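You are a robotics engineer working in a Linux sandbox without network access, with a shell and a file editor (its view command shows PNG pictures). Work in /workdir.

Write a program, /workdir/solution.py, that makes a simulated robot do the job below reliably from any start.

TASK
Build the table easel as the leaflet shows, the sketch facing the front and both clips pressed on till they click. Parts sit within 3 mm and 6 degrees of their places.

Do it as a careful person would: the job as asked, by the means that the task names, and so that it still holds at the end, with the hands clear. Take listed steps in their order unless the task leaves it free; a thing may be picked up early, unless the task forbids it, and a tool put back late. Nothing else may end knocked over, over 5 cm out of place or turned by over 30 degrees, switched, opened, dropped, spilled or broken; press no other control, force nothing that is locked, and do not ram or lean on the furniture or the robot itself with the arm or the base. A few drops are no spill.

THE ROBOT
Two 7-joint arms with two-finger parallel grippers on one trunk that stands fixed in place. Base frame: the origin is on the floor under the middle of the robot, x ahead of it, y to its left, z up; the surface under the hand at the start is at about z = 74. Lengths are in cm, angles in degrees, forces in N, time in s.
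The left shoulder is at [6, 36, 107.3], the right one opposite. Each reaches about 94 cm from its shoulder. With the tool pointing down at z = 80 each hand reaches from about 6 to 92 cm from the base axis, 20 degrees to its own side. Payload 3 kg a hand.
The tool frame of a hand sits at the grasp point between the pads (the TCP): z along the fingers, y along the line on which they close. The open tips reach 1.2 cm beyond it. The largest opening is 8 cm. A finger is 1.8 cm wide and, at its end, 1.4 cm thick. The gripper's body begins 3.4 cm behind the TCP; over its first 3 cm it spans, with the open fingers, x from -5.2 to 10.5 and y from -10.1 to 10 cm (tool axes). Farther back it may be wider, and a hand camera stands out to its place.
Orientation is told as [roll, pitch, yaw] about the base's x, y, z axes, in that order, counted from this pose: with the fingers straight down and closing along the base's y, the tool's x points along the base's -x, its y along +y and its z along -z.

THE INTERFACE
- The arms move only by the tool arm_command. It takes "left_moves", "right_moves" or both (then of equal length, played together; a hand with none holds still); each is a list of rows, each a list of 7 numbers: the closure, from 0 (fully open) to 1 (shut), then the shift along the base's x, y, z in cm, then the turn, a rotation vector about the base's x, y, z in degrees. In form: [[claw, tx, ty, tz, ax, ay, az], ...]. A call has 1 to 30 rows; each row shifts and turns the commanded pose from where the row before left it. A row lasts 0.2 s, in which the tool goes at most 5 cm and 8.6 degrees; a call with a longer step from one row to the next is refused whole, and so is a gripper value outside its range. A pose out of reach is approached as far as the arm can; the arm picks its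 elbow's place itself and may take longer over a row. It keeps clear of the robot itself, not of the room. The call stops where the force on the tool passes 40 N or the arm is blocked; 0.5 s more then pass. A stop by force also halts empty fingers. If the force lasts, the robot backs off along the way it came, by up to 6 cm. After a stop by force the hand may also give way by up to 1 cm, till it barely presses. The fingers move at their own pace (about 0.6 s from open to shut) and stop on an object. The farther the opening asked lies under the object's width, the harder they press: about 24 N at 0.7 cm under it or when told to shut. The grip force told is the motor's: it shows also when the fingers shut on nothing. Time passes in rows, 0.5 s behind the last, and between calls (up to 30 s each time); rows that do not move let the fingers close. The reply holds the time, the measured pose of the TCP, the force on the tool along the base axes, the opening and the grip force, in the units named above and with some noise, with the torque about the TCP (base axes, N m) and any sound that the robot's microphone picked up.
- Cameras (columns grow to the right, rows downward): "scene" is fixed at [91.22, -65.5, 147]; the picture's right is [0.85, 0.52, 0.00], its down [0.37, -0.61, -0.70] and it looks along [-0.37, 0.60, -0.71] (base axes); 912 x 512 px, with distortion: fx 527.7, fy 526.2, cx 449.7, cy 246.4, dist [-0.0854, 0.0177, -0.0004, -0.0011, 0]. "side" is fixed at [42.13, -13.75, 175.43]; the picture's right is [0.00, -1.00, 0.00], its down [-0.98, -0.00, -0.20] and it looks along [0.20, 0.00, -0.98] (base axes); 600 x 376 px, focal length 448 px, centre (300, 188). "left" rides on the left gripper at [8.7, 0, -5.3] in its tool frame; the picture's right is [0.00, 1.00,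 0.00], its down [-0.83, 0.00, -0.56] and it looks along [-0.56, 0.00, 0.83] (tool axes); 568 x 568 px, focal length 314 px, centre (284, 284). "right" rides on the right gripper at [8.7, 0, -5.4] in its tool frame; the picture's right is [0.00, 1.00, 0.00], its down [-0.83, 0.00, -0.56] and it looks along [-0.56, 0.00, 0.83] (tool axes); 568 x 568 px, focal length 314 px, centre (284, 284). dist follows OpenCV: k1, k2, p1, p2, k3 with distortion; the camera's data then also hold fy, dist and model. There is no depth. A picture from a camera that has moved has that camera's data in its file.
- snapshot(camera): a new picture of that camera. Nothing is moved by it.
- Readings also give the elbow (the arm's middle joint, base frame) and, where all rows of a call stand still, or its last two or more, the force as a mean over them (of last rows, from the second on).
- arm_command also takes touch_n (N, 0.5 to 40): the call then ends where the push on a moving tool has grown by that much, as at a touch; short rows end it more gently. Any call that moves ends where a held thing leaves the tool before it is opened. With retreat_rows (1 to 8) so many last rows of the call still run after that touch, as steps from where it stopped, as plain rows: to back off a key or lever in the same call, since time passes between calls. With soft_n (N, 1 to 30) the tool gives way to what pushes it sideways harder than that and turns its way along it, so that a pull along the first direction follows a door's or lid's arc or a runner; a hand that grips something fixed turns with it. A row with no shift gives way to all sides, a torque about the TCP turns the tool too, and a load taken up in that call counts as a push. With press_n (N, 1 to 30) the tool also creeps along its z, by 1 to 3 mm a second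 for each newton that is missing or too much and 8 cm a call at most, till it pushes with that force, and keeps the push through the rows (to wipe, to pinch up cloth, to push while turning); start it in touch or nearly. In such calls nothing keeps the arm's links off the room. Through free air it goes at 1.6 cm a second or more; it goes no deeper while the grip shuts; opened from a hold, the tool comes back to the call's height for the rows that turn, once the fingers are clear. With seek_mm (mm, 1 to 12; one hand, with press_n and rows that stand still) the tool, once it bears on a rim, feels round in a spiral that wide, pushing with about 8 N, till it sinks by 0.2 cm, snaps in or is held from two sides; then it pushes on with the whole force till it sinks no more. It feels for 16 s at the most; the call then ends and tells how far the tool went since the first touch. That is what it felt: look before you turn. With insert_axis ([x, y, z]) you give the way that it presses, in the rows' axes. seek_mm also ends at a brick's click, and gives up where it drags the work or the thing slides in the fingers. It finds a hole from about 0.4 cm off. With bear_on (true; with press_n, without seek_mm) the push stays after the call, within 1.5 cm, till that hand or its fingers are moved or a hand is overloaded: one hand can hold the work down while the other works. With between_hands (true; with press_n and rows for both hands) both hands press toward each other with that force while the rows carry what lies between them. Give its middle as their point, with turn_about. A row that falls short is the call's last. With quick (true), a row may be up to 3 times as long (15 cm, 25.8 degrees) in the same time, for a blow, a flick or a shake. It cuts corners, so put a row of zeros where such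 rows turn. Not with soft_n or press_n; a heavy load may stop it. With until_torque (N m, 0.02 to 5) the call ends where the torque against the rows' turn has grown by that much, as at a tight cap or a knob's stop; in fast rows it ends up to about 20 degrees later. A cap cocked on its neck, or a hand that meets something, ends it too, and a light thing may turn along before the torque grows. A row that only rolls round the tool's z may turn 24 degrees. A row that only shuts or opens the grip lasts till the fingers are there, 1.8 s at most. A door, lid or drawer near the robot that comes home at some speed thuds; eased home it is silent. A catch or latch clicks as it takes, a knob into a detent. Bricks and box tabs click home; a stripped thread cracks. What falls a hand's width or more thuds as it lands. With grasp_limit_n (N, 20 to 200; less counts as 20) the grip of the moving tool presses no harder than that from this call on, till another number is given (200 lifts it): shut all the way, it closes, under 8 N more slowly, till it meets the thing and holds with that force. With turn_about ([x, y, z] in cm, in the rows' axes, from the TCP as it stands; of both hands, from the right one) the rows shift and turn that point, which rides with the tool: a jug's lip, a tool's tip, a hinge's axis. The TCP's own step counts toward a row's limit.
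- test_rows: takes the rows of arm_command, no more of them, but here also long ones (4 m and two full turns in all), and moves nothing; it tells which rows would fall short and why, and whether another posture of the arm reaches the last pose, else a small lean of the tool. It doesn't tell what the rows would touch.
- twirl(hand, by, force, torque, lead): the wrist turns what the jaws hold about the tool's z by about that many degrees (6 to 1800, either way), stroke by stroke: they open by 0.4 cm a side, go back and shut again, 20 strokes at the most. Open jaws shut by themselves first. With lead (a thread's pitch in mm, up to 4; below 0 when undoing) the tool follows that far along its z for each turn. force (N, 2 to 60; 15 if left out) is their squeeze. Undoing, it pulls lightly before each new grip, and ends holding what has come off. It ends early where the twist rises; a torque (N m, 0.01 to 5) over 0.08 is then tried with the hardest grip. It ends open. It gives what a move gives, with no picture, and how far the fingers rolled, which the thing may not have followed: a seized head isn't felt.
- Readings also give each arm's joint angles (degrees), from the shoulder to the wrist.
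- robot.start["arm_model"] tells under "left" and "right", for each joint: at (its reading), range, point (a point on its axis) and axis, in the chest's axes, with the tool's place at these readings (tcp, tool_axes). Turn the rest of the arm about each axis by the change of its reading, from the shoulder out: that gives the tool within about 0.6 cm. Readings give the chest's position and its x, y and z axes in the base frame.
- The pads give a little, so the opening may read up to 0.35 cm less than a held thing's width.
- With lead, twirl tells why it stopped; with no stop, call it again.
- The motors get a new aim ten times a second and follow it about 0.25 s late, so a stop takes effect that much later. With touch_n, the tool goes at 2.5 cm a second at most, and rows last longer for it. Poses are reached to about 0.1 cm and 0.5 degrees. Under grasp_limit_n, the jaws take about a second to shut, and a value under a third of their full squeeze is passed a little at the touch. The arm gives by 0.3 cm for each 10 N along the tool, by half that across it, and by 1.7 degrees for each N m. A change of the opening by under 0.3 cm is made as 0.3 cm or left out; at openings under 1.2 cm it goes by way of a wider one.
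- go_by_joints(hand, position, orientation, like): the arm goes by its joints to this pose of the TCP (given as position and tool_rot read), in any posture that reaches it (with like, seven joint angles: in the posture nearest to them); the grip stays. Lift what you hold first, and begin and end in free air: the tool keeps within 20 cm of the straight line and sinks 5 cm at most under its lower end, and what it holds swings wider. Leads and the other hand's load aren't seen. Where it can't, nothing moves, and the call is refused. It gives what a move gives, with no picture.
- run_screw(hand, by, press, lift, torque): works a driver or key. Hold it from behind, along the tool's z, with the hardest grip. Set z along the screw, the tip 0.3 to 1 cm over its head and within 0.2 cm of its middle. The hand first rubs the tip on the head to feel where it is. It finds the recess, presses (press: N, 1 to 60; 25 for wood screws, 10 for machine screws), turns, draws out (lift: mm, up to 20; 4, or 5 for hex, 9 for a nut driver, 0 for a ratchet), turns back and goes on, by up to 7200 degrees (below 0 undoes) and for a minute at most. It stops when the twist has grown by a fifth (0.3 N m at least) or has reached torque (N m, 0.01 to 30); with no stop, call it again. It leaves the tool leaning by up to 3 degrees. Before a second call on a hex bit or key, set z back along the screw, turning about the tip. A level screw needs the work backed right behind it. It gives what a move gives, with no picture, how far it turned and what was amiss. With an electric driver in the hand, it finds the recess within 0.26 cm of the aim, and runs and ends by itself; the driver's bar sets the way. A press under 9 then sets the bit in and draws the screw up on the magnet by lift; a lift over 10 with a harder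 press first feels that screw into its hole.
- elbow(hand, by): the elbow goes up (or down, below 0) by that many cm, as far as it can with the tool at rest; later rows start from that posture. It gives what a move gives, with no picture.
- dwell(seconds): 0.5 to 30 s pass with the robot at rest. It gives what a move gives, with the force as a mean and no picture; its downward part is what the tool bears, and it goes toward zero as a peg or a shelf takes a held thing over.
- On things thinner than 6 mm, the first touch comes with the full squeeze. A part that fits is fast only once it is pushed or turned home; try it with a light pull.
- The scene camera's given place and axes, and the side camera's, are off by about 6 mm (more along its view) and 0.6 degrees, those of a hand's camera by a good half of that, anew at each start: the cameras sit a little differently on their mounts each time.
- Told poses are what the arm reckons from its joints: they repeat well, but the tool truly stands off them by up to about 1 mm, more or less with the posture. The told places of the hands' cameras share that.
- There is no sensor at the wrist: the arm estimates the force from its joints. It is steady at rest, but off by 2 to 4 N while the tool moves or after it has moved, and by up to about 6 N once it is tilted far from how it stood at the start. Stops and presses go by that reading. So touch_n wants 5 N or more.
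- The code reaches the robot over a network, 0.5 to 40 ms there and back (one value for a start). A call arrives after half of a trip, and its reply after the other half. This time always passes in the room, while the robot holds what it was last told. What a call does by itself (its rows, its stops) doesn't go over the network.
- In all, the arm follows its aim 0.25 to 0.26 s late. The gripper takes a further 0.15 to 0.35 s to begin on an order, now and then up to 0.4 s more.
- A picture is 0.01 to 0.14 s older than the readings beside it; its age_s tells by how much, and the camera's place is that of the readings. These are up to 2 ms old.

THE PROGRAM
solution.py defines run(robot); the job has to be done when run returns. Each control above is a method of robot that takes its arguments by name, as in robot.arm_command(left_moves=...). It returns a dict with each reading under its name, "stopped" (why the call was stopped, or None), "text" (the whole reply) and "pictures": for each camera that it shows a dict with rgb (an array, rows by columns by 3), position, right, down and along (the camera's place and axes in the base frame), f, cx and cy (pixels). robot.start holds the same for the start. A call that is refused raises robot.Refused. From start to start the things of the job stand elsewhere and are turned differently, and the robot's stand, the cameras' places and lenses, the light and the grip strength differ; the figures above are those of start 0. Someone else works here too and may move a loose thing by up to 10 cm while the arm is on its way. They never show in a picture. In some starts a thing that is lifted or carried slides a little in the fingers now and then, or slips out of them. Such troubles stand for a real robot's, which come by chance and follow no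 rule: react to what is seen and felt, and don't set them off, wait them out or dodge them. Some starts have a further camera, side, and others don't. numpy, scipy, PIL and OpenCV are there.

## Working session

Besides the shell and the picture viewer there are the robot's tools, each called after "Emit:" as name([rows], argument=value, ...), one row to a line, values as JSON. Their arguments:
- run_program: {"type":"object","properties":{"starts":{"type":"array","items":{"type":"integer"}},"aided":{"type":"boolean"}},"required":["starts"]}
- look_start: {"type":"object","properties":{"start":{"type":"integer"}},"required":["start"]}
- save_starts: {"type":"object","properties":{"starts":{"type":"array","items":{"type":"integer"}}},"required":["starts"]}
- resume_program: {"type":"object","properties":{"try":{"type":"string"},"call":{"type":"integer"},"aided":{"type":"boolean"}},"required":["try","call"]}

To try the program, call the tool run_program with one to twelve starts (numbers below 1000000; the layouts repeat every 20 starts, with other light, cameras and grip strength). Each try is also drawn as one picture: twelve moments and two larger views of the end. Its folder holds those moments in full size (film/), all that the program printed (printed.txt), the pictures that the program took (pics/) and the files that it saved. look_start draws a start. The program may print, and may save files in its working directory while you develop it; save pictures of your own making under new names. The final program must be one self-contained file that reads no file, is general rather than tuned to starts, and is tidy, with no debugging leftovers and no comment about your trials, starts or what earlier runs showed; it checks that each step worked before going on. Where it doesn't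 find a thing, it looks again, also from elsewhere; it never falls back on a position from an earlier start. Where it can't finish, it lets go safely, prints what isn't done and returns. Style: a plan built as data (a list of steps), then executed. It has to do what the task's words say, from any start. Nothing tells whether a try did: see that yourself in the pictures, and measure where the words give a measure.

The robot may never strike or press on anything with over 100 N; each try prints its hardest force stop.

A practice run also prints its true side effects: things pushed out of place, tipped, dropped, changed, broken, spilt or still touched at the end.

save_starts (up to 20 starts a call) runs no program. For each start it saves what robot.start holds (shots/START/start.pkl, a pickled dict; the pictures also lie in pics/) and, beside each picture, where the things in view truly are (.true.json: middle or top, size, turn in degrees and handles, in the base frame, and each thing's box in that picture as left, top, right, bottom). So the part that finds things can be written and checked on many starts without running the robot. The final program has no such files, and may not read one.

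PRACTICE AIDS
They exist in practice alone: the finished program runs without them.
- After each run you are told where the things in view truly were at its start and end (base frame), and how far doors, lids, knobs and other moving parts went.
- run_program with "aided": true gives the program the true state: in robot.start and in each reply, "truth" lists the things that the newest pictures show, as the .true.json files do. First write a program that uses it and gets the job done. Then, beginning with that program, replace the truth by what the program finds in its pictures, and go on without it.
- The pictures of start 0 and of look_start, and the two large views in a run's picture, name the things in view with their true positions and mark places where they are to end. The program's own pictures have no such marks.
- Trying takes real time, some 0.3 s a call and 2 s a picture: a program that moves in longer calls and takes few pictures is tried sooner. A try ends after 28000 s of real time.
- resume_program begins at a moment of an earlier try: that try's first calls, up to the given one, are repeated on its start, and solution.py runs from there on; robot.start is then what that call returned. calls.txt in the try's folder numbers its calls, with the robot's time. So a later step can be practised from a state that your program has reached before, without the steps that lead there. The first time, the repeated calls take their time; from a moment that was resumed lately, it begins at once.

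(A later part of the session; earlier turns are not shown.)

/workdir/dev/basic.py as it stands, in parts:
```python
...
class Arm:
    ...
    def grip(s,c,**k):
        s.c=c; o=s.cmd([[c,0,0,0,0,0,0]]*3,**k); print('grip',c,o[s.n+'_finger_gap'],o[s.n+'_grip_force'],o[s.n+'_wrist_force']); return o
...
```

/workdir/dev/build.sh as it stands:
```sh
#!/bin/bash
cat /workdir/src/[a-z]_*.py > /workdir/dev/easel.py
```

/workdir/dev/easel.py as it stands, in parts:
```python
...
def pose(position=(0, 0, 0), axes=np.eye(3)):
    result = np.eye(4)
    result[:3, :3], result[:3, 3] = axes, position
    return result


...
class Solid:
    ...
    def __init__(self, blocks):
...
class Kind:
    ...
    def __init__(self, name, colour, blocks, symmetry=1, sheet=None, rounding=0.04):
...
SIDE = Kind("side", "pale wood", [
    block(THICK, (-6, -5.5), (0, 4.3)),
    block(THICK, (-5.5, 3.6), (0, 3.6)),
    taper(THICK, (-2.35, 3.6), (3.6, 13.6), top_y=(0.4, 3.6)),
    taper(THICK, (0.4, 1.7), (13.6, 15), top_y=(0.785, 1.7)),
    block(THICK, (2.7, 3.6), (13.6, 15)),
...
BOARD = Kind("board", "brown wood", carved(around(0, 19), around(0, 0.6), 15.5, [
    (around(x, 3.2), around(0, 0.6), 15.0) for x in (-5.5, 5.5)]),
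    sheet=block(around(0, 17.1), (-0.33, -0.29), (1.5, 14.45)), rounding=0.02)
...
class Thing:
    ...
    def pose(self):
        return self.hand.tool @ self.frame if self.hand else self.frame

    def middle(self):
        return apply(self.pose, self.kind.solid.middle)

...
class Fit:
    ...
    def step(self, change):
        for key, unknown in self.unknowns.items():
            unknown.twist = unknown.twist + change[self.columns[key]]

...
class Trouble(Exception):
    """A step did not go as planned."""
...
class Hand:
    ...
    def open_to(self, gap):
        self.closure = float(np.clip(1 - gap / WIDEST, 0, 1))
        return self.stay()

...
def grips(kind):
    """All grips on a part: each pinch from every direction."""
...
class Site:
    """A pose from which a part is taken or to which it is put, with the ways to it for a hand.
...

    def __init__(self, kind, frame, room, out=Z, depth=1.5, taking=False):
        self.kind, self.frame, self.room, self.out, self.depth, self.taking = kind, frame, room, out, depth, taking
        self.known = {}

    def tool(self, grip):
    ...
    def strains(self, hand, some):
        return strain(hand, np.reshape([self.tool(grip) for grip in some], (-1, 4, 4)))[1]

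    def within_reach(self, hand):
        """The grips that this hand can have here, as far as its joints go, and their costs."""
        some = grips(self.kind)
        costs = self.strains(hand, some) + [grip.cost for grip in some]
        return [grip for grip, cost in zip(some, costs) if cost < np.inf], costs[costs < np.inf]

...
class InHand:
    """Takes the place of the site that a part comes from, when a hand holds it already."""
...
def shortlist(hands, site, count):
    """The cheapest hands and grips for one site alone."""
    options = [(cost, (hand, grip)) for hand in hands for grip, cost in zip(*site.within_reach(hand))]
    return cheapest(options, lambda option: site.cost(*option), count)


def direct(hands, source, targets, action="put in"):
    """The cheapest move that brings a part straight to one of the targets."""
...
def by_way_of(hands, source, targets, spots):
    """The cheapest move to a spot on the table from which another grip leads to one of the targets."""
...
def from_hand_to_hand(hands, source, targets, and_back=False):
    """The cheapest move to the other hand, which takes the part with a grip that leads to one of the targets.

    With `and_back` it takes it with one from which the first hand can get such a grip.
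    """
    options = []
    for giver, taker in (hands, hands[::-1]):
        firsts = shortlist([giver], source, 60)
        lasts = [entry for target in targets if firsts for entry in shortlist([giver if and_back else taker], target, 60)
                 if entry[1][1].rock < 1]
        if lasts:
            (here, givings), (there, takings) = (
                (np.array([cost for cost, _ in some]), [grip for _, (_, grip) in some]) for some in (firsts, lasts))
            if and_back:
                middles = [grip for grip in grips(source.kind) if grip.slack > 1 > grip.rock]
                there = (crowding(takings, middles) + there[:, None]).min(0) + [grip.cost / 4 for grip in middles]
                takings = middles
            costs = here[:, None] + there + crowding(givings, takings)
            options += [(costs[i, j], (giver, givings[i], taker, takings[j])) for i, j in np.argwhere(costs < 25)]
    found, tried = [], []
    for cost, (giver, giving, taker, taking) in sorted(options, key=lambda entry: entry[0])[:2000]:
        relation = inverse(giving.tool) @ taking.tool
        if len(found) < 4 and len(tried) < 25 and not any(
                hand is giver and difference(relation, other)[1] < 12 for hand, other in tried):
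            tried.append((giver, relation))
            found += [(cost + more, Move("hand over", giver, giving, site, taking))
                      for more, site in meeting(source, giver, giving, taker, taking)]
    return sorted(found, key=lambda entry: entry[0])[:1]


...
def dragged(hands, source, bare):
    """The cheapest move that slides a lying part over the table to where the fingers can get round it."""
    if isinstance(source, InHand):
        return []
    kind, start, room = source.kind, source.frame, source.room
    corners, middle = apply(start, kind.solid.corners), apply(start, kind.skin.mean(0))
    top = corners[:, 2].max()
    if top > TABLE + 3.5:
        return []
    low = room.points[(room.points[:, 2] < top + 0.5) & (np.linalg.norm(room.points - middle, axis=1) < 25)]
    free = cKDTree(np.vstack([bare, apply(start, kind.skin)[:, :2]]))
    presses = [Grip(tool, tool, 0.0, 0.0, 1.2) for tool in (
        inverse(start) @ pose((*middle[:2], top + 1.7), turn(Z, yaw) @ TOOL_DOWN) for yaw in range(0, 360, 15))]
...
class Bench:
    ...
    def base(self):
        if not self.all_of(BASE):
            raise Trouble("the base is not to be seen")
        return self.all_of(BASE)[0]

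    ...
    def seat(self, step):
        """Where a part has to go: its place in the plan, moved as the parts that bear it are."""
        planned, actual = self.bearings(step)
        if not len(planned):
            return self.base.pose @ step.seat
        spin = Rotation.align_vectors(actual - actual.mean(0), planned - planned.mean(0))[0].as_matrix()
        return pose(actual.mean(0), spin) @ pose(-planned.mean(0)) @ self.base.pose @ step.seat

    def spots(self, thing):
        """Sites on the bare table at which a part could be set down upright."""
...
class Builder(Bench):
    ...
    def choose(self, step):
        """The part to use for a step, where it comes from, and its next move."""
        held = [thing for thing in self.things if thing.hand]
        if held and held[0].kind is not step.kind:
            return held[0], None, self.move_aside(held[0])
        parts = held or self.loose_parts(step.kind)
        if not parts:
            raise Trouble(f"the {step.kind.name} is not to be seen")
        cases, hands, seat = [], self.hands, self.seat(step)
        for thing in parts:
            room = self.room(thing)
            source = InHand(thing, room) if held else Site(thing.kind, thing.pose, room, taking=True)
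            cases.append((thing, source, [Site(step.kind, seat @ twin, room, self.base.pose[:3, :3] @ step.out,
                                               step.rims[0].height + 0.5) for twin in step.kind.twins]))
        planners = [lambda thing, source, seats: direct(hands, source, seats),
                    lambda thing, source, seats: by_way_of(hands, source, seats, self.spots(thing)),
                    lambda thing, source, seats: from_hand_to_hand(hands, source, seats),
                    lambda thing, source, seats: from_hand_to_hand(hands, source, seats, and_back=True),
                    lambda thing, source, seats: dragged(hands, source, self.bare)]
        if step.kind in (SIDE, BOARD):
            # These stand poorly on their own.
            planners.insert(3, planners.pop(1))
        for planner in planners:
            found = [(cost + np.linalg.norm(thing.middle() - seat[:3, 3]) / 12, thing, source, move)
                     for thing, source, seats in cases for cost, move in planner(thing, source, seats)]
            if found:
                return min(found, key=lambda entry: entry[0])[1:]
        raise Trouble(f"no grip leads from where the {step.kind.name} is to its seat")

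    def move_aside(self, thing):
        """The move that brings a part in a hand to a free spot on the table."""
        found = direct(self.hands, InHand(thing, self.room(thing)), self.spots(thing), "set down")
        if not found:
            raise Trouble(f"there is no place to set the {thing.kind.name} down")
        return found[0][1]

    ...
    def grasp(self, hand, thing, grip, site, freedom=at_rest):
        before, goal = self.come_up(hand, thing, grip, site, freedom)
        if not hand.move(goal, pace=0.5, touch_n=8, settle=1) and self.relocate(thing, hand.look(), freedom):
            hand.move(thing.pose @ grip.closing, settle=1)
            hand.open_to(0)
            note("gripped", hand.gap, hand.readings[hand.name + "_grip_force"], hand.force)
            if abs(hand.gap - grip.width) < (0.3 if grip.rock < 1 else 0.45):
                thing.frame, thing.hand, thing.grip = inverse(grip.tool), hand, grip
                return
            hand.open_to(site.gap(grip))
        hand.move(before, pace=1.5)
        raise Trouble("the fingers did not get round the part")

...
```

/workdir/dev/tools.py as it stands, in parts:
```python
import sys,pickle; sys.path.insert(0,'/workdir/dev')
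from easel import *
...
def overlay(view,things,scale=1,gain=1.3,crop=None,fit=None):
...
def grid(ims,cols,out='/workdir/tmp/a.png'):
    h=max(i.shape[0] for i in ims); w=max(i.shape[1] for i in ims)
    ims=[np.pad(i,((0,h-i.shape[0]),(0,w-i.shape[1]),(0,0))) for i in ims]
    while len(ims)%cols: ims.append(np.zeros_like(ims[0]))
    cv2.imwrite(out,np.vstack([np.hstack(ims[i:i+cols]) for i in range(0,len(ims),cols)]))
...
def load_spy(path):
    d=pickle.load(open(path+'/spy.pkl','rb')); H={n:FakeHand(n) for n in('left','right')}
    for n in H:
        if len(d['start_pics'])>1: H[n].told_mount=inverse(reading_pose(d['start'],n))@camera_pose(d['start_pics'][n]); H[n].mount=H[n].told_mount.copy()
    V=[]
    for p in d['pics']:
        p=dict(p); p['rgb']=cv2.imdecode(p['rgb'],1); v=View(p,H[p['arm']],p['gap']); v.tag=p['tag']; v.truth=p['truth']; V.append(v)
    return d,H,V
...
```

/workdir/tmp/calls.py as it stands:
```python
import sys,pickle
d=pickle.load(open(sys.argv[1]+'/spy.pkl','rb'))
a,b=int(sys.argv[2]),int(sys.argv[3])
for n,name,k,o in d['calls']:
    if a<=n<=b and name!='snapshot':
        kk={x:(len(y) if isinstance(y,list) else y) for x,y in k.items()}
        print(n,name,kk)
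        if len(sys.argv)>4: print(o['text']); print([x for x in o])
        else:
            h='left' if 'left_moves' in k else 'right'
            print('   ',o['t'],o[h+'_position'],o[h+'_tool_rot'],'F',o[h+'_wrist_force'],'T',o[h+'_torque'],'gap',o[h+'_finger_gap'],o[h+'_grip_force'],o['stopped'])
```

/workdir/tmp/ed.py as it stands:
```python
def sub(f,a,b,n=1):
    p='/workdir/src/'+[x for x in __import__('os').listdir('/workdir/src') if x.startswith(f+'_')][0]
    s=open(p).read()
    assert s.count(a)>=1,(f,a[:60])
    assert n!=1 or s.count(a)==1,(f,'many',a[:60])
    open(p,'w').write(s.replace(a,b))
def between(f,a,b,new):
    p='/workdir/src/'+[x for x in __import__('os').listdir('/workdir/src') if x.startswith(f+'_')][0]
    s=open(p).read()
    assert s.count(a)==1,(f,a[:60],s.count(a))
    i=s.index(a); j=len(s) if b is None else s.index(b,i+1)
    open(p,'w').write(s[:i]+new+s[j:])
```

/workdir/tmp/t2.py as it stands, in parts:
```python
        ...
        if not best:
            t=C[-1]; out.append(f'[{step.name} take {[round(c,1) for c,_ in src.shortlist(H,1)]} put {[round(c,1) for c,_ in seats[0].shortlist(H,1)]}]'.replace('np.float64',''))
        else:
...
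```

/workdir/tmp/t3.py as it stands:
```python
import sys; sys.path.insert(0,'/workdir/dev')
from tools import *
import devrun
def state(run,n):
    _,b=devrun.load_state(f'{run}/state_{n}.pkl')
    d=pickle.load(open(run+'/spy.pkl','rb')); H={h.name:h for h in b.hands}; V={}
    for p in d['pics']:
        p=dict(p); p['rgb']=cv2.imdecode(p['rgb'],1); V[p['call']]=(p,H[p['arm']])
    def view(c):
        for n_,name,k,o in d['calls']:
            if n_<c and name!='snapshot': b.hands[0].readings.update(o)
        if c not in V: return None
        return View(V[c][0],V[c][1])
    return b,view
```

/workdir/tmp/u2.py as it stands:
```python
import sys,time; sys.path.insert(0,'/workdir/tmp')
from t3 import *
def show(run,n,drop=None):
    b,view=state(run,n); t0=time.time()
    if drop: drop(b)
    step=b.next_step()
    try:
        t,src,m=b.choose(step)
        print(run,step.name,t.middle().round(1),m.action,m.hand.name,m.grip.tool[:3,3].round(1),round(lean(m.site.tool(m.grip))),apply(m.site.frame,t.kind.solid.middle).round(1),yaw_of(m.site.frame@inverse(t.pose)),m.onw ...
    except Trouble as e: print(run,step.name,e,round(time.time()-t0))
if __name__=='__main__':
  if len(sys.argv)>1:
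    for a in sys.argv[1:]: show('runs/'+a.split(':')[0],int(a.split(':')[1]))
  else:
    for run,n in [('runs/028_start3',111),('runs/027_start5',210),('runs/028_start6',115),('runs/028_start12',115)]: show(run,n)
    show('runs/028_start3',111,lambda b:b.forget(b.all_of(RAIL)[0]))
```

Emit:
resume_program(try="027_start5", call=210)

```text
start 5: the program ran to its end; ended at 429 s after 81 calls; force stops 0; side effects: none; picture: runs/031_start5/film.png
truly, at the start (base frame, cm): easel base middle [43.6, 7.3, 75.0], turned -90.0 degrees; easel side middle [52.5, 33.5, 82.1], turned -90.0 degrees; easel side middle [52.5, 25.5, 82.1], turned -90.0 degrees; cross rail middle [61.1, 12.1, 75.4], turned -118.0 degrees; cross rail middle [28.6, 28.9, 75.4], turned 82.0 degrees; pencil ledge middle [31.5, 8.0, 75.1], turned -90.0 degrees; drawing board middle [50.1, -22.1, 82.2], turned -115.0 degrees; stump cup middle [30.8, -14.5, 77.0], turned -38.0 degrees; board clip middle [45.3, -15.4, 77.9], turned -115.0 degrees; board clip middle [41.9, -22.7, 77.9], turned -115.0 degrees; eraser pack middle [57.0, -42.0, 74.9], turned -83.0 degrees; board holder middle [46.5, -20.4, 76.0], turned -115.0 degrees; slotted rack middle [47.5, 29.5, 74.9], turned -90.0 degrees; easel leaflet middle [76.9, 7.9, 87.3], turned -90.0 degrees; brown mailer left lid wing middle [56.7, -54.3, 74.1], turned to 0.0 degrees (shut 90.0, open 0.0); brown mailer left back ear middle [48.0, -52.9, 74.1], turned to 0.0 degrees (shut 90.0, open 0.0)
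truly, at the end (base frame, cm): easel base middle [43.6, 7.3, 75.0], turned -90.0 degrees; easel side middle [43.6, 3.8, 82.3], turned -90.0 degrees; easel side middle [43.6, 15.8, 82.3], turned -90.0 degrees; cross rail middle [48.4, 9.7, 78.0], turned 90.0 degrees; cross rail middle [45.8, 9.8, 88.4], turned 90.0 degrees; pencil ledge middle [31.5, 8.0, 75.1], turned -90.0 degrees; drawing board middle [50.1, -22.1, 82.2], turned -115.0 degrees; stump cup middle [30.8, -14.5, 77.0], turned -38.0 degrees; board clip middle [45.3, -15.4, 77.9], turned -115.0 degrees; board clip middle [41.9, -22.7, 77.9], turned -115.0 degrees; slotted rack middle [47.5, 29.5, 74.9], turned -90.0 degrees; easel leaflet middle [76.9, 7.9, 87.3], turned -90.0 degrees; board holder middle [46.5, -20.4, 76.0], turned -115.0 degrees
truly, parts that move: brown mailer left lid wing turns from 90 (shut) to 0 (open) degrees: 0 at the start, 0 to 0 on the way, 0 at the end; brown mailer left back ear turns from 90 (shut) to 0 (open) degrees: 0 at the start, 0 to 0 on the way, 0 at the end; brown mailer left inner wall turns from 90 (shut) to 0 (open) degrees: 0 at the start, 0 to 0 on the way, 0 at the end; brown mailer left wall top turns from 90 (shut) to 0 (open) degrees: 0 at the start, 0 to 0 on the way, 0 at the end; brown mailer left outer wall turns from 90 (shut) to 0 (open) degrees: -0 at the start, -0 to -0 on the way, -0 at the end; brown mailer left front ear turns from 90 (shut) to 0 (open) degrees: -0 at the start, -0 to -0 on the way, -0 at the end
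```

Emit:
resume_program(try="028_start6", call=115)

```text
start 6: the program ran to its end; ended at 322 s after 73 calls; force stops 0; side effects: ez side0 is still touched; picture: runs/032_start6/film.png
truly, at the start (base frame, cm): easel base middle [54.5, 10.6, 75.0], turned -83.0 degrees; easel side middle [59.1, 37.6, 82.1], turned -90.0 degrees; easel side middle [59.1, 29.6, 82.1], turned -90.0 degrees; cross rail middle [49.1, 33.7, 76.2], turned -90.0 degrees; cross rail middle [37.1, 32.5, 75.4], turned -87.0 degrees; pencil ledge middle [40.2, 1.3, 75.1], turned -100.0 degrees; drawing board middle [71.3, -15.9, 82.2], turned -102.0 degrees; stump cup middle [67.7, 15.0, 77.0], turned 48.0 degrees; board clip middle [65.0, -10.6, 77.9], turned -102.0 degrees; board clip middle [63.4, -18.4, 77.9], turned -102.0 degrees; slotted rack middle [54.1, 33.6, 74.9], turned -90.0 degrees; board holder middle [67.4, -15.1, 76.0], turned -102.0 degrees; eraser pack middle [67.0, -37.0, 74.9], turned -83.0 degrees
truly, at the end (base frame, cm): easel base middle [54.4, 10.6, 75.0], turned -83.0 degrees; easel side middle [59.0, 10.8, 92.5], turned -50.0 degrees; easel side middle [53.5, 19.0, 82.3], turned -83.0 degrees; cross rail middle [49.1, 33.7, 76.2], turned -90.0 degrees; cross rail middle [37.1, 32.5, 75.4], turned -87.0 degrees; pencil ledge middle [40.2, 1.3, 75.1], turned -100.0 degrees; drawing board middle [71.3, -15.9, 82.2], turned -102.0 degrees; stump cup middle [69.7, 10.6, 77.0], turned 35.0 degrees; board clip middle [65.0, -10.6, 77.9], turned -102.0 degrees; board clip middle [63.4, -18.4, 77.9], turned -102.0 degrees; easel leaflet middle [86.5, 20.4, 87.3], turned -83.0 degrees; slotted rack middle [54.1, 33.7, 74.9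], turned -90.0 degrees; board holder middle [67.4, -15.1, 76.0], turned -102.0 degrees; brown mailer front wall middle [41.0, -59.5, 74.1], turned to 0.0 degrees (shut 90.0, open 0.0); brown mailer left front ear middle [41.1, -47.9, 74.1], turned to -0.0 degrees (shut 90.0, open 0.0); brown mailer middle [49.6, -59.5, 74.1], turned -90.0 degrees
truly, parts that move: brown mailer left inner wall turns from 90 (shut) to 0 (open) degrees: 0 at the start, 0 to 0 on the way, 0 at the end; brown mailer left wall top turns from 90 (shut) to 0 (open) degrees: 0 at the start, 0 to 0 on the way, 0 at the end; brown mailer left outer wall turns from 90 (shut) to 0 (open) degrees: -0 at the start, -0 to -0 on the way, -0 at the end; brown mailer left front ear turns from 90 (shut) to 0 (open) degrees: -0 at the start, -0 to -0 on the way, -0 at the end; brown mailer left back ear turns from 90 (shut) to 0 (open) degrees: 0 at the start, 0 to 0 on the way, 0 at the end; brown mailer front wall turns from 90 (shut) to 0 (open) degrees: 0 at the start, 0 to 0 on the way, 0 at the end; brown mailer right front ear turns from 90 (shut) to 0 (open) degrees: -0 at the start, -0 to -0 on the way, -0 at the end
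```

Emit:
resume_program(try="028_start12", call=115)

```text
start 12: the program ran to its end; ended at 336 s after 84 calls; force stops 0; side effects: none; picture: runs/033_start12/film.png
truly, at the start (base frame, cm): easel base middle [54.6, 3.5, 75.0], turned -92.0 degrees; easel side middle [66.7, 35.0, 82.1], turned -87.0 degrees; easel side middle [67.0, 27.0, 82.1], turned -87.0 degrees; cross rail middle [56.9, 30.6, 76.2], turned -87.0 degrees; cross rail middle [40.8, 10.6, 75.4], turned -111.0 degrees; pencil ledge middle [47.0, -16.2, 75.1], turned -27.0 degrees; drawing board middle [71.2, -25.5, 82.2], turned -110.0 degrees; stump cup middle [72.4, 5.6, 77.0], turned -140.0 degrees; board clip middle [65.8, -19.3, 77.9], turned -110.0 degrees; board clip middle [63.1, -26.8, 77.9], turned -110.0 degrees; slotted rack middle [61.9, 30.8, 74.9], turned -87.0 degrees; board holder middle [67.5, -24.1, 76.0], turned -110.0 degrees; eraser pack middle [67.0, -42.0, 74.9], turned -83.0 degrees; easel leaflet middle [88.8, -2.9, 87.3], turned -89.0 degrees; brown mailer left inner wall middle [49.6, -46.6, 74.1], turned to 0.0 degrees (shut 90.0, open 0.0); brown mailer left wall top middle [49.6, -49.5, 74.1], turned to 0.0 degrees (shut 90.0, open 0.0)
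truly, at the end (base frame, cm): easel base middle [54.6, 3.5, 75.0], turned -92.0 degrees; easel side middle [54.8, 12.0, 82.3], turned -91.0 degrees; easel side middle [54.6, 0.0, 82.3], turned -92.0 degrees; cross rail middle [56.9, 30.6, 76.2], turned -87.0 degrees; cross rail middle [40.8, 10.6, 75.4], turned -111.0 degrees; pencil ledge middle [47.0, -16.2, 75.1], turned -27.0 degrees; drawing board middle [71.2, -25.5, 82.2], turned -110.0 degrees; stump cup middle [72.4, 5.6, 77.0], turned -140.0 degrees; board clip middle [65.8, -19.3, 77.9], turned -110.0 degrees; board clip middle [63.1, -26.8, 77.9], turned -110.0 degrees; easel leaflet middle [88.8, -2.9, 87.3], turned -89.0 degrees; slotted rack middle [61.9, 30.8, 74.9], turned -87.0 degrees; board holder middle [67.5, -24.1, 76.0], turned -110.0 degrees
truly, parts that move: brown mailer left inner wall turns from 90 (shut) to 0 (open) degrees: 0 at the start, 0 to 0 on the way, 0 at the end; brown mailer left wall top turns from 90 (shut) to 0 (open) degrees: 0 at the start, 0 to 0 on the way, 0 at the end; brown mailer left back ear turns from 90 (shut) to 0 (open) degrees: 0 at the start, 0 to 0 on the way, 0 at the end; brown mailer left front ear turns from 90 (shut) to 0 (open) degrees: -0 at the start, -0 to -0 on the way, -0 at the end; brown mailer front wall turns from 90 (shut) to 0 (open) degrees: 0 at the start, 0 to 0 on the way, 0 at the end; brown mailer left outer wall turns from 90 (shut) to 0 (open) degrees: -0 at the start, -0 to -0 on the way, -0 at the end
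```

```bash
cd /workdir; for d in runs/03[123]_*; do echo $d; grep -v " measure \| at \| rim \|seeking\|watcher\|====" $d/log.txt | cut -c1-150; done
```

```text
runs/031_start5
210 308s way top rail drag right [0 2.15 1.45] 0 0 [31.54 29.21 74.56] None
213 323s relocate rail 0.99 0.97 257 (0.97 [0.9 0.98 0.99]) [-0.14 -0.01 0.03] [0.02 -0.19 0.01]
219 333s relocate rail 0.98 0.96 263 (0.96 [0.88 0.98 0.98]) [-0.01 -0.14 0.02] [0.02 -0.18 0.12]
219 333s way top rail hand over right [8.07 1.06 1.4] 2.8 46.13 [59.21 -7.63 92.52] [-3 0 1.8]
221 346s relocate rail 0.96 0.99 142 (0.99 [1 1 0.98]) [0.02 -0.04 -0.01] [0.03 0.08 -0.01]
224 349s relocate rail 0.94 0.94 149 (0.94 [0.89 0.94 0.96]) [0.01 0.06 0.01] [0.06 0.13 0.06]
226 352s gripped 2.67 43.5 [0.7 -0.1 0.8]
233 366s relocate rail 1 0.99 126 (0.99 [1 0.99 0.99]) [0.22 -0.08 -0.08] [-0.1 0.09 0.21]
236 370s relocate rail 0.96 0.94 138 (0.94 [0.86 0.96 0.92]) [-0.01 -0.02 0.17] [0.1 -0.28 -0.03]
238 372s gripped 0.85 43.6 [-1.2 -1.3 1.1]
242 380s way top rail put in left [-3 0 1.8] 0.9 7.43 [45.84 9.78 87.07] None
256 401s down -0.35 False [3.17 2.44] [[0.03 0.28] [0.02 0.25]] [-1.5 -0.7 -1.1]
262 406s down -0.35 False [2.44 1.72] [[0.02 0.24] [-0.02 0.23]] [-1.5 -0.2 -0.7]
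268 411s down -0.35 False [1.93 1.39] [[0.17 0.04] [0.16 0.04]] [-0.8 -0.2 5.5]
270 411s refit rail 0.85 (0.91 294) [0 0 -0.04] [-0.05 0.2 0]
274 416s down -0.35 False [1.74 1.01] [[0.05 0.05] [-0.07 0.04]] [-1.4 0.2 -2.6]
280 421s down -0.35 False [1.02 0.33] [[-0.01 0] [-0.04 -0.04]] [-1.7 -0.6 -1.6]
284 424s home 0 [0.04 0.01] [[0.02 -0.03] [0.05 0.04]] [-1.2 -0.2 -0.2] (0.03 0)
291 428s released 0.95 [0.02 -0.01 -0.02 0.06 -0.08 0.12]
291 428s real 189.51
runs/032_start6
115 194s way right side hand over left [-0.95 1.64 11] 4.1 37.77 [52.68 -13.94 93.09] [0 -4.6 2]
118 205s relocate side 0.99 0.96 304 (0.96 [0.94 0.96 0.98]) [-0.03 0.03 0.06] [0.35 0.18 0.18]
121 208s relocate side 0.98 0.95 250 (0.95 [0.94 0.97 0.91]) [0 -0.03 0.03] [-0.2 0.17 0.07]
123 210s gripped 4.02 43.6 [0.4 0.3 0.2]
126 213s PRINT Looking again, because stopped in row 1 (left hand): the held thing left the tool; the commanded pose is now the measured one.
126 213s TROUBLE stopped in row 1 (left hand): the held thing left the tool; the commanded pose is now the measured one
152 254s found side 0.95 [69.14 18.93 74.5] [-1 0 0]
152 254s   seated left side [0.03 0.03 0.01 -0.03 0.17 0.1]
152 254s way right side hand over left [-1.06 1.67 11.17] 4.1 40.33 [53.03 -14.33 92.45] [0 -4.6 2]
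155 268s relocate side 1 0.97 263 (0.97 [0.97 0.99 0.83]) [-0.01 0.02 -0.08] [0.35 0.18 0.23]
158 272s relocate side 0.99 0.97 261 (0.97 [0.96 0.98 0.96]) [0.02 0 0.06] [-0.15 0.16 0.07]
160 274s gripped 3.96 44 [0.3 0.1 0.2]
166 283s relocate side 0.99 0.96 184 (0.96 [0.96 0.92 0.96]) [0.06 0.02 0.09] [0.13 -0.53 0.27]
169 286s relocate side 0.88 0.83 167 (0.83 [0.84 0.8 0.86]) [0.09 0.09 0.02] [-0.28 0.29 0.01]
171 288s gripped 0.87 44.1 [1.7 -5.3 2.6]
175 296s way right side hand over right [0 -4.6 2] 0.9 39.26 [54.13 6.75 88.58] [0 0.7 12.3]
179 308s relocate side 0.99 0.98 123 (0.98 [0.97 1 0.99]) [0.12 -0.1 -0.25] [0.24 -0.06 -0.01]
182 311s relocate side 0.91 0.96 243 (0.96 [0.98 0.96 0.91]) [-0.02 0 0] [0.27 -0.05 0.13]
184 313s gripped 0.84 43.8 [-0.9 -0.2 0.1]
188 322s real 178.8
runs/033_start12
115 195s way right side hand over left [-1.2 1.72 11.6] 4.1 45.05 [56.16 -5.87 97.71] [0 -4.6 2]
118 208s relocate side 0.99 0.94 310 (0.94 [0.96 0.98 0.86]) [-0.02 -0.02 0] [0.02 -0.24 -0.44]
121 211s relocate side 0.96 0.88 368 (0.88 [0.9 0.88 0.85]) [-0.01 0.01 0.02] [-0.04 0.1 0.16]
123 213s gripped 0 22.9 [-2 0.1 1.7]
125 216s PRINT Looking again, because the fingers did not get round the part.
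125 216s TROUBLE the fingers did not get round the part
152 257s reconsider side 0 0.96
152 257s moved [68.42 22.41 76.31] [-1 0 -0.01]
152 257s   seated left side [-0.01 -0.03 -0.01 0.01 0.08 0.07]
152 257s way right side hand over left [-1.14 5.57 2.3] 4.6 37.13 [52.03 -0.36 88.74] [0 0.7 12.3]
155 278s relocate side 1 0.98 265 (0.98 [0.97 0.98 1]) [-0.03 0.05 0.02] [0.25 0.05 0.03]
158 281s relocate side 0.99 0.98 232 (0.98 [0.96 0.97 1]) [0.04 0.01 -0.01] [-0.27 0.08 -0.03]
160 284s gripped 4.48 29.1 [-0.1 -0.5 1.5]
166 296s relocate side 1 0.94 184 (0.94 [0.93 0.99 0.98]) [0 0 0] [-0.19 -0.01 -0.28]
169 300s relocate side 1 0.93 198 (0.93 [0.92 0.98 0.94]) [0 0.04 -0.2] [-0.41 0.04 0.14]
171 302s gripped 0.87 29.4 [1.6 0.5 1.5]
175 310s way right side put in right [0 0.7 12.3] 0.9 7.58 [54.55 -0.01 74.84] None
188 328s down -0.35 False [0.81] [[-0.07 0.04]] [-0.5 1 0.9]
192 332s home 0 [-0.03] [[-0.02 0.04]] [0 0.1 5.2] (0 0)
199 336s released 0.93 [-0.02 0.03 -0.02 0.08 -0.04 -0.04]
199 336s real 177.56
```

```bash
cd /workdir; python3 tmp/calls.py runs/033_start12 120 126; python3 tmp/calls.py runs/032_start6 122 127; cat > tmp/u3.py <<'E'
import sys; sys.path.insert(0,'/workdir/dev')
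from tools import *
ims=[]
class V: pass
for a in sys.argv[2:]:
    r,cs=a.split(':'); d=pickle.load(open('runs/'+r+'/spy.pkl','rb'))
    for p in d['pics']:
        if p['call'] in map(int,cs.split(',')):
            v=V(); v.rgb=cv2.imdecode(p['rgb'],1); im=overlay(v,[],float(sys.argv[1])).copy(); cv2.putText(im,str(p['call']),(4,16),0,.6,(0,255,255),2); ims.append(im)
grid(ims,min(len(ims),max(1,int(1300/ims[0].shape[1]))))
E
python3 tmp/u3.py 0.75 033_start12:118,121 032_start6:121
```

```text
120 arm_command {'left_moves': 8, 'touch_n': 8}
    210.7 [62.79, 3.27, 77.57] [-14.2, 18.5, -110.0] F [-1.8, -0.4, 3.0] T [0.03, -0.13, 0.12] gap 5.66 0.1 None
122 arm_command {'left_moves': 2}
    211.8 [62.84, 3.27, 77.59] [-14.2, 18.5, -110.0] F [-2.0, -0.3, 2.5] T [0.06, -0.18, 0.09] gap 5.66 0.0 None
123 arm_command {'left_moves': 1}
    213.3 [62.87, 3.27, 77.6] [-13.9, 18.7, -109.9] F [-2.0, 0.1, 1.7] T [0.03, -0.1, -0.09] gap 0.0 22.9 None
124 arm_command {'left_moves': 1}
    214.4 [62.87, 3.27, 77.6] [-13.9, 18.7, -109.9] F [-2.1, 0.1, 1.7] T [0.02, -0.12, -0.09] gap 5.7 0.0 None
125 arm_command {'left_moves': 4}
    215.7 [63.64, 1.06, 83.11] [-13.9, 18.7, -109.9] F [-0.7, 0.9, 0.6] T [0.08, -0.04, -0.06] gap 5.7 0.0 None
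126 arm_command {'left_moves': 2}
    216.6 [63.63, 1.07, 83.1] [-13.9, 18.7, -109.9] F [-0.8, 0.7, 0.6] T [0.09, -0.04, -0.06] gap 5.7 0.0 None
122 arm_command {'left_moves': 2}
    208.9 [72.55, 21.42, 75.39] [0.4, 0.0, 15.2] F [1.7, -1.1, 1.0] T [0.19, 0.22, -0.05] gap 5.73 0.1 None
123 arm_command {'left_moves': 1}
    210.5 [72.54, 21.39, 75.42] [-0.1, 0.2, 15.2] F [0.4, 0.3, 0.2] T [0.12, 0.16, -0.06] gap 4.02 43.6 None
124 arm_command {'left_moves': 4}
    211.8 [72.52, 21.37, 77.37] [-0.2, 0.0, 15.2] F [1.0, -0.1, -1.3] T [0.05, 0.07, -0.05] gap 4.02 43.9 None
125 arm_command {'left_moves': 2}
    212.8 [72.53, 21.37, 83.28] [-0.1, 0.5, 15.2] F [0.1, -1.0, 0.5] T [0.15, 0.07, -0.03] gap 4.14 0.1 None
126 arm_command {'left_moves': 11}
    213.4 [72.3, 19.37, 83.65] [-2.8, 0.1, 16.7] F [1.4, -0.1, 0.6] T [0.0, 0.17, 0.04] gap 0.87 0.0 stopped in row 1 (left hand): the held thing left the tool; the commanded pose is now the measured one
127 arm_command {'left_moves': 2}
    214.3 [72.3, 19.3, 83.67] [-2.8, 0.1, 16.7] F [1.5, 0.0, 0.3] T [0.0, 0.21, 0.02] gap 0.0 32.3 None
```

View /workdir/tmp/a.png

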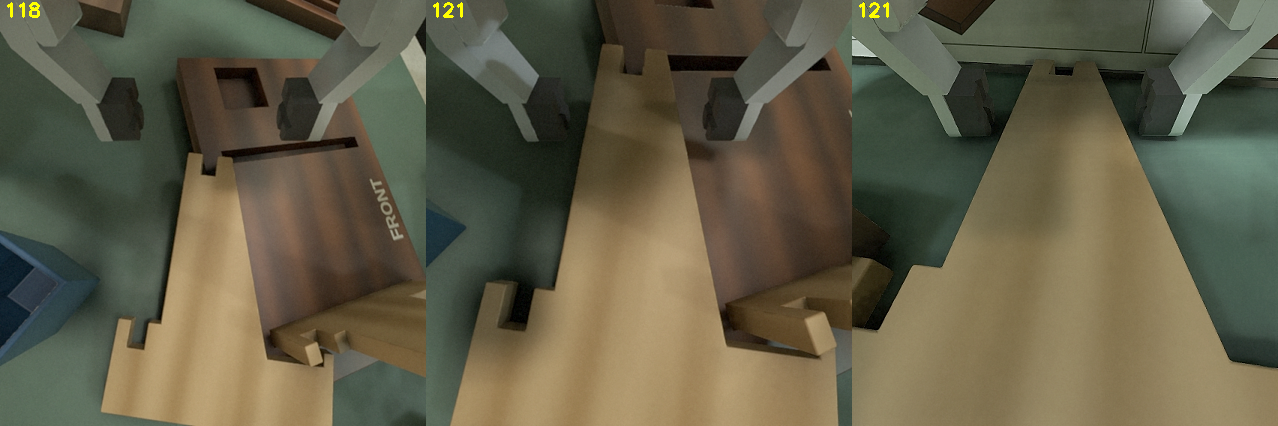

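```bash
cd /workdir; cat > tmp/e3.py <<'E'
import sys; sys.path.insert(0,'/workdir/tmp')
from ed import *
sub('h','''    def __init__(self, kind, frame, room, out=Z, depth=1.5, taking=False):
        self.kind, self.frame, self.room, self.out, self.depth, self.taking = kind, frame, room, out, depth, taking
        self.known = {}
''','''    def __init__(self, kind, frame, room, out=Z, depth=1.5, taking=False, firm=True):
        self.kind, self.frame, self.room, self.out, self.depth, self.taking = kind, frame, room, out, depth, taking
        self.grips, self.known = [grip for grip in grips(kind) if (grip.rock < 1) == firm], {}
''')
sub('h','''        some = grips(self.kind)
        costs = self.strains(hand, some) + [grip.cost for grip in some]
        return [grip for grip, cost in zip(some, costs) if cost < np.inf], costs[costs < np.inf]''','''        costs = self.strains(hand, self.grips) + [grip.cost for grip in self.grips]
        return [grip for grip, cost in zip(self.grips, costs) if cost < np.inf], costs[costs < np.inf]''')
sub('h','''        lasts = [entry for target in targets if firsts for entry in shortlist([giver if and_back else taker], target, 60)
                 if entry[1][1].rock < 1]
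''','''        lasts = [entry for target in targets if firsts for entry in shortlist([giver if and_back else taker], target, 60)]
''')
between('j','        cases, hands, seat = ','    def move_aside','''        seat, out, cases = self.seat(step), self.base.pose[:3, :3] @ step.out, []
        for thing in parts:
            room = self.room(thing)
            source = InHand(thing, room) if held else Site(thing.kind, thing.pose, room, taking=True)
            seats = [Site(step.kind, seat @ twin, room, out, step.rims[0].height + 0.5) for twin in step.kind.twins]
            cases.append((thing, source, self.plans(thing, source, seats)))
        for results in zip(*(plans for _, _, plans in cases)):
            found = [(cost + np.linalg.norm(thing.middle() - seat[:3, 3]) / 12, thing, source, move)
                     for (thing, source, _), moves in zip(cases, results) for cost, move in moves]
            if found:
                return min(found, key=lambda entry: entry[0])[1:]
        raise Trouble(f"no grip leads from where the {step.kind.name} is to its seat")

    def plans(self, thing, source, seats):
        """The first moves of ever more roundabout ways from a source to a seat."""
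        hands, steady = self.hands, thing.kind not in (SIDE, BOARD)
        yield direct(hands, source, seats)
        if steady:
            yield by_way_of(hands, source, seats, self.spots(thing))
        yield from_hand_to_hand(hands, source, seats)
        yield from_hand_to_hand(hands, source, seats, and_back=True)
        if not steady:
            yield by_way_of(hands, source, seats, self.spots(thing))
        if thing.hand is None:
            yield dragged(hands, source, self.bare)
            by_wedge = Site(thing.kind, thing.pose, source.room, taking=True, firm=False)
            yield from_hand_to_hand(hands, by_wedge, seats) or from_hand_to_hand(hands, by_wedge, seats, and_back=True)

''')
sub('h','''    if isinstance(source, InHand):
        return []
''','')
sub('j','''            hand.open_to(0)
''','''            if grip.rock > 1:
                hand.open_to(grip.width + 0.1)
            hand.open_to(0)
''')
E
python3 tmp/e3.py; dev/build.sh; python3 tmp/u2.py 2>&1 | sed 's/np.float64//g; s/array//g'; grep -v " measure \|seeking\|review\|seated" runs/028_start10/log.txt | sed -n '/==== ledge/,/^24[0-9]/p' | cut -c1-150 | head -30
```

```text
runs/028_start3 low rail [50.5 16.2 74.5] hand over right [8.5 1.2 1.4] 50 [58.2  2.4 92.4] -28.01 (([-3. ,  0. ,  2.6]), 37) 11
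runs/027_start5 top rail [33.3 26.1 74.6] drag right [0.  2.2 1.4] 0 [30.1 29.3 74.6] 0.0 None 9
runs/028_start6 right side [69.3 19.3 74.4] hand over left [-1.   1.6 11. ] 38 [58.  -8.7 92.7] 38.25 (([ 0. , -4.6,  2. ]), 52) 5
runs/028_start12 right side [62.5  7.7 76.4] hand over left [-1.2  1.7 11.6] 45 [57.6  1.2 99.8] -175.83 (([ 0. , -4.6,  2. ]), 48) 4
runs/028_start3 low rail [54.3 20.9 74.5] hand over right [7.6 1.1 1.4] 48 [59.5  1.5 92.8] -51.02 (([-3. ,  0. ,  2.6]), 41) 7
181 256s ==== ledge
181 256s way ledge right [8.3 0 1.8] 2.9 7.5 [44 0.63 90.48] [-8.3 0 1.5]
184 278s relocate ledge 0.89 0.85 243 [-0.04 0.05 0.01] [0.03 -0.02 0.08]
187 281s relocate ledge 0.56 0.71 70 [-0.04 0.04 0] [0.02 -0.01 -0.3]
189 284s gripped 2.9 26.5 [-1.4 -1.7 -1.3]
195 294s relocate ledge 0.91 0.73 157 [0.18 -0.05 0.08] [-0.26 -0.64 -0.06]
198 297s relocate ledge 0.95 0.88 98 [-0.14 -0.08 0.05] [-0.01 0.36 -0.58]
200 299s gripped 2.9 27.1 [-0.9 -0.1 -2.3]
204 307s ==== ledge
204 307s way ledge left [-8.3 0 1.5] 2.9 30.12 [53.75 9.24 77.83] None
204 307s PRINT Looking again, because there is no clear way for the left hand.
204 307s TROUBLE there is no clear way for the left hand
215 324s ==== ledge
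215 324s way ledge left [-8.3 0 1.5] 2.9 30.26 [53.69 9.28 77.83] None
216 328s PRINT Looking again, because there is no clear way for the left hand.
216 328s TROUBLE there is no clear way for the left hand
226 343s ==== ledge
226 343s way ledge left [-8.3 0 1.5] 2.9 30.26 [53.7 9.23 77.83] None
227 347s PRINT Looking again, because there is no clear way for the left hand.
227 347s TROUBLE there is no clear way for the left hand
237 361s ==== ledge
237 361s way ledge left [-8.3 0 1.5] 2.9 30.31 [53.7 9.26 77.84] None
241 376s refit ledge 0.68 (0.87 93) [0.19 0.01 0] [0.26 3.74 -0.16]
```

```bash
cd /workdir; ls; wc -l src/*.py; cat dev/build.sh dev/stub.sh dev/final.py; cat solution.py
```

```text
dev
pics
runs
shots
solution.py
src
start0
tmp
   191 src/a_geometry.py
    63 src/b_parts.py
   132 src/c_view.py
   265 src/d_fit.py
   157 src/e_find.py
   175 src/f_arm.py
   104 src/g_room.py
   338 src/h_grips.py
   293 src/i_bench.py
   400 src/j_work.py
    56 src/k_plan.py
  2174 total
#!/bin/bash
cat /workdir/src/[a-z]_*.py > /workdir/dev/easel.py
#!/bin/bash
# usage: stub.sh [state file] [more arguments]
/workdir/dev/build.sh
if [ -z "$1" ]; then S=None; else S="'/workdir/$1'"; fi
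echo "import sys; sys.path.insert(0,'/workdir/dev')
import devrun
def run(robot): devrun.run(robot,state=$S,$2)" > /workdir/solution.py
"""Builds solution.py from src, without the development notes."""
import ast,subprocess,sys
subprocess.run(['/workdir/dev/build.sh'])
src=open('/workdir/dev/easel.py').read()
def strip(src):
    tree=ast.parse(src); lines=src.split('\n'); drop=set()
    def isnote(n): return isinstance(n,ast.Expr) and isinstance(n.value,ast.Call) and getattr(n.value.func,'id','')=='note'
    for n in ast.walk(tree):
        if isnote(n): drop|=set(range(n.lineno-1,n.end_lineno))
        if isinstance(n,ast.FunctionDef) and n.name in('note','miss'):
            drop|=set(range(n.lineno-1,n.end_lineno+(2 if n.name=='note' else 1)))
    for i,l in enumerate(lines):
        if l.rstrip().endswith('# dev'): drop.add(i)
    return '\n'.join(l for i,l in enumerate(lines) if i not in drop)
out=strip(src); ast.parse(out)
open(sys.argv[1] if len(sys.argv)>1 else '/workdir/solution.py','w').write(out)
print(len(out.split('\n')),'lines; long:',[i+1 for i,l in enumerate(out.split('\n')) if len(l)>120])
import sys; sys.path.insert(0,'/workdir/dev')
import devrun
def run(robot): devrun.run(robot,state='/workdir/runs/027_start5/state_210.pkl,runs/028_start6/state_115.pkl,runs/028_start12/state_115.pkl',most=3)
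```

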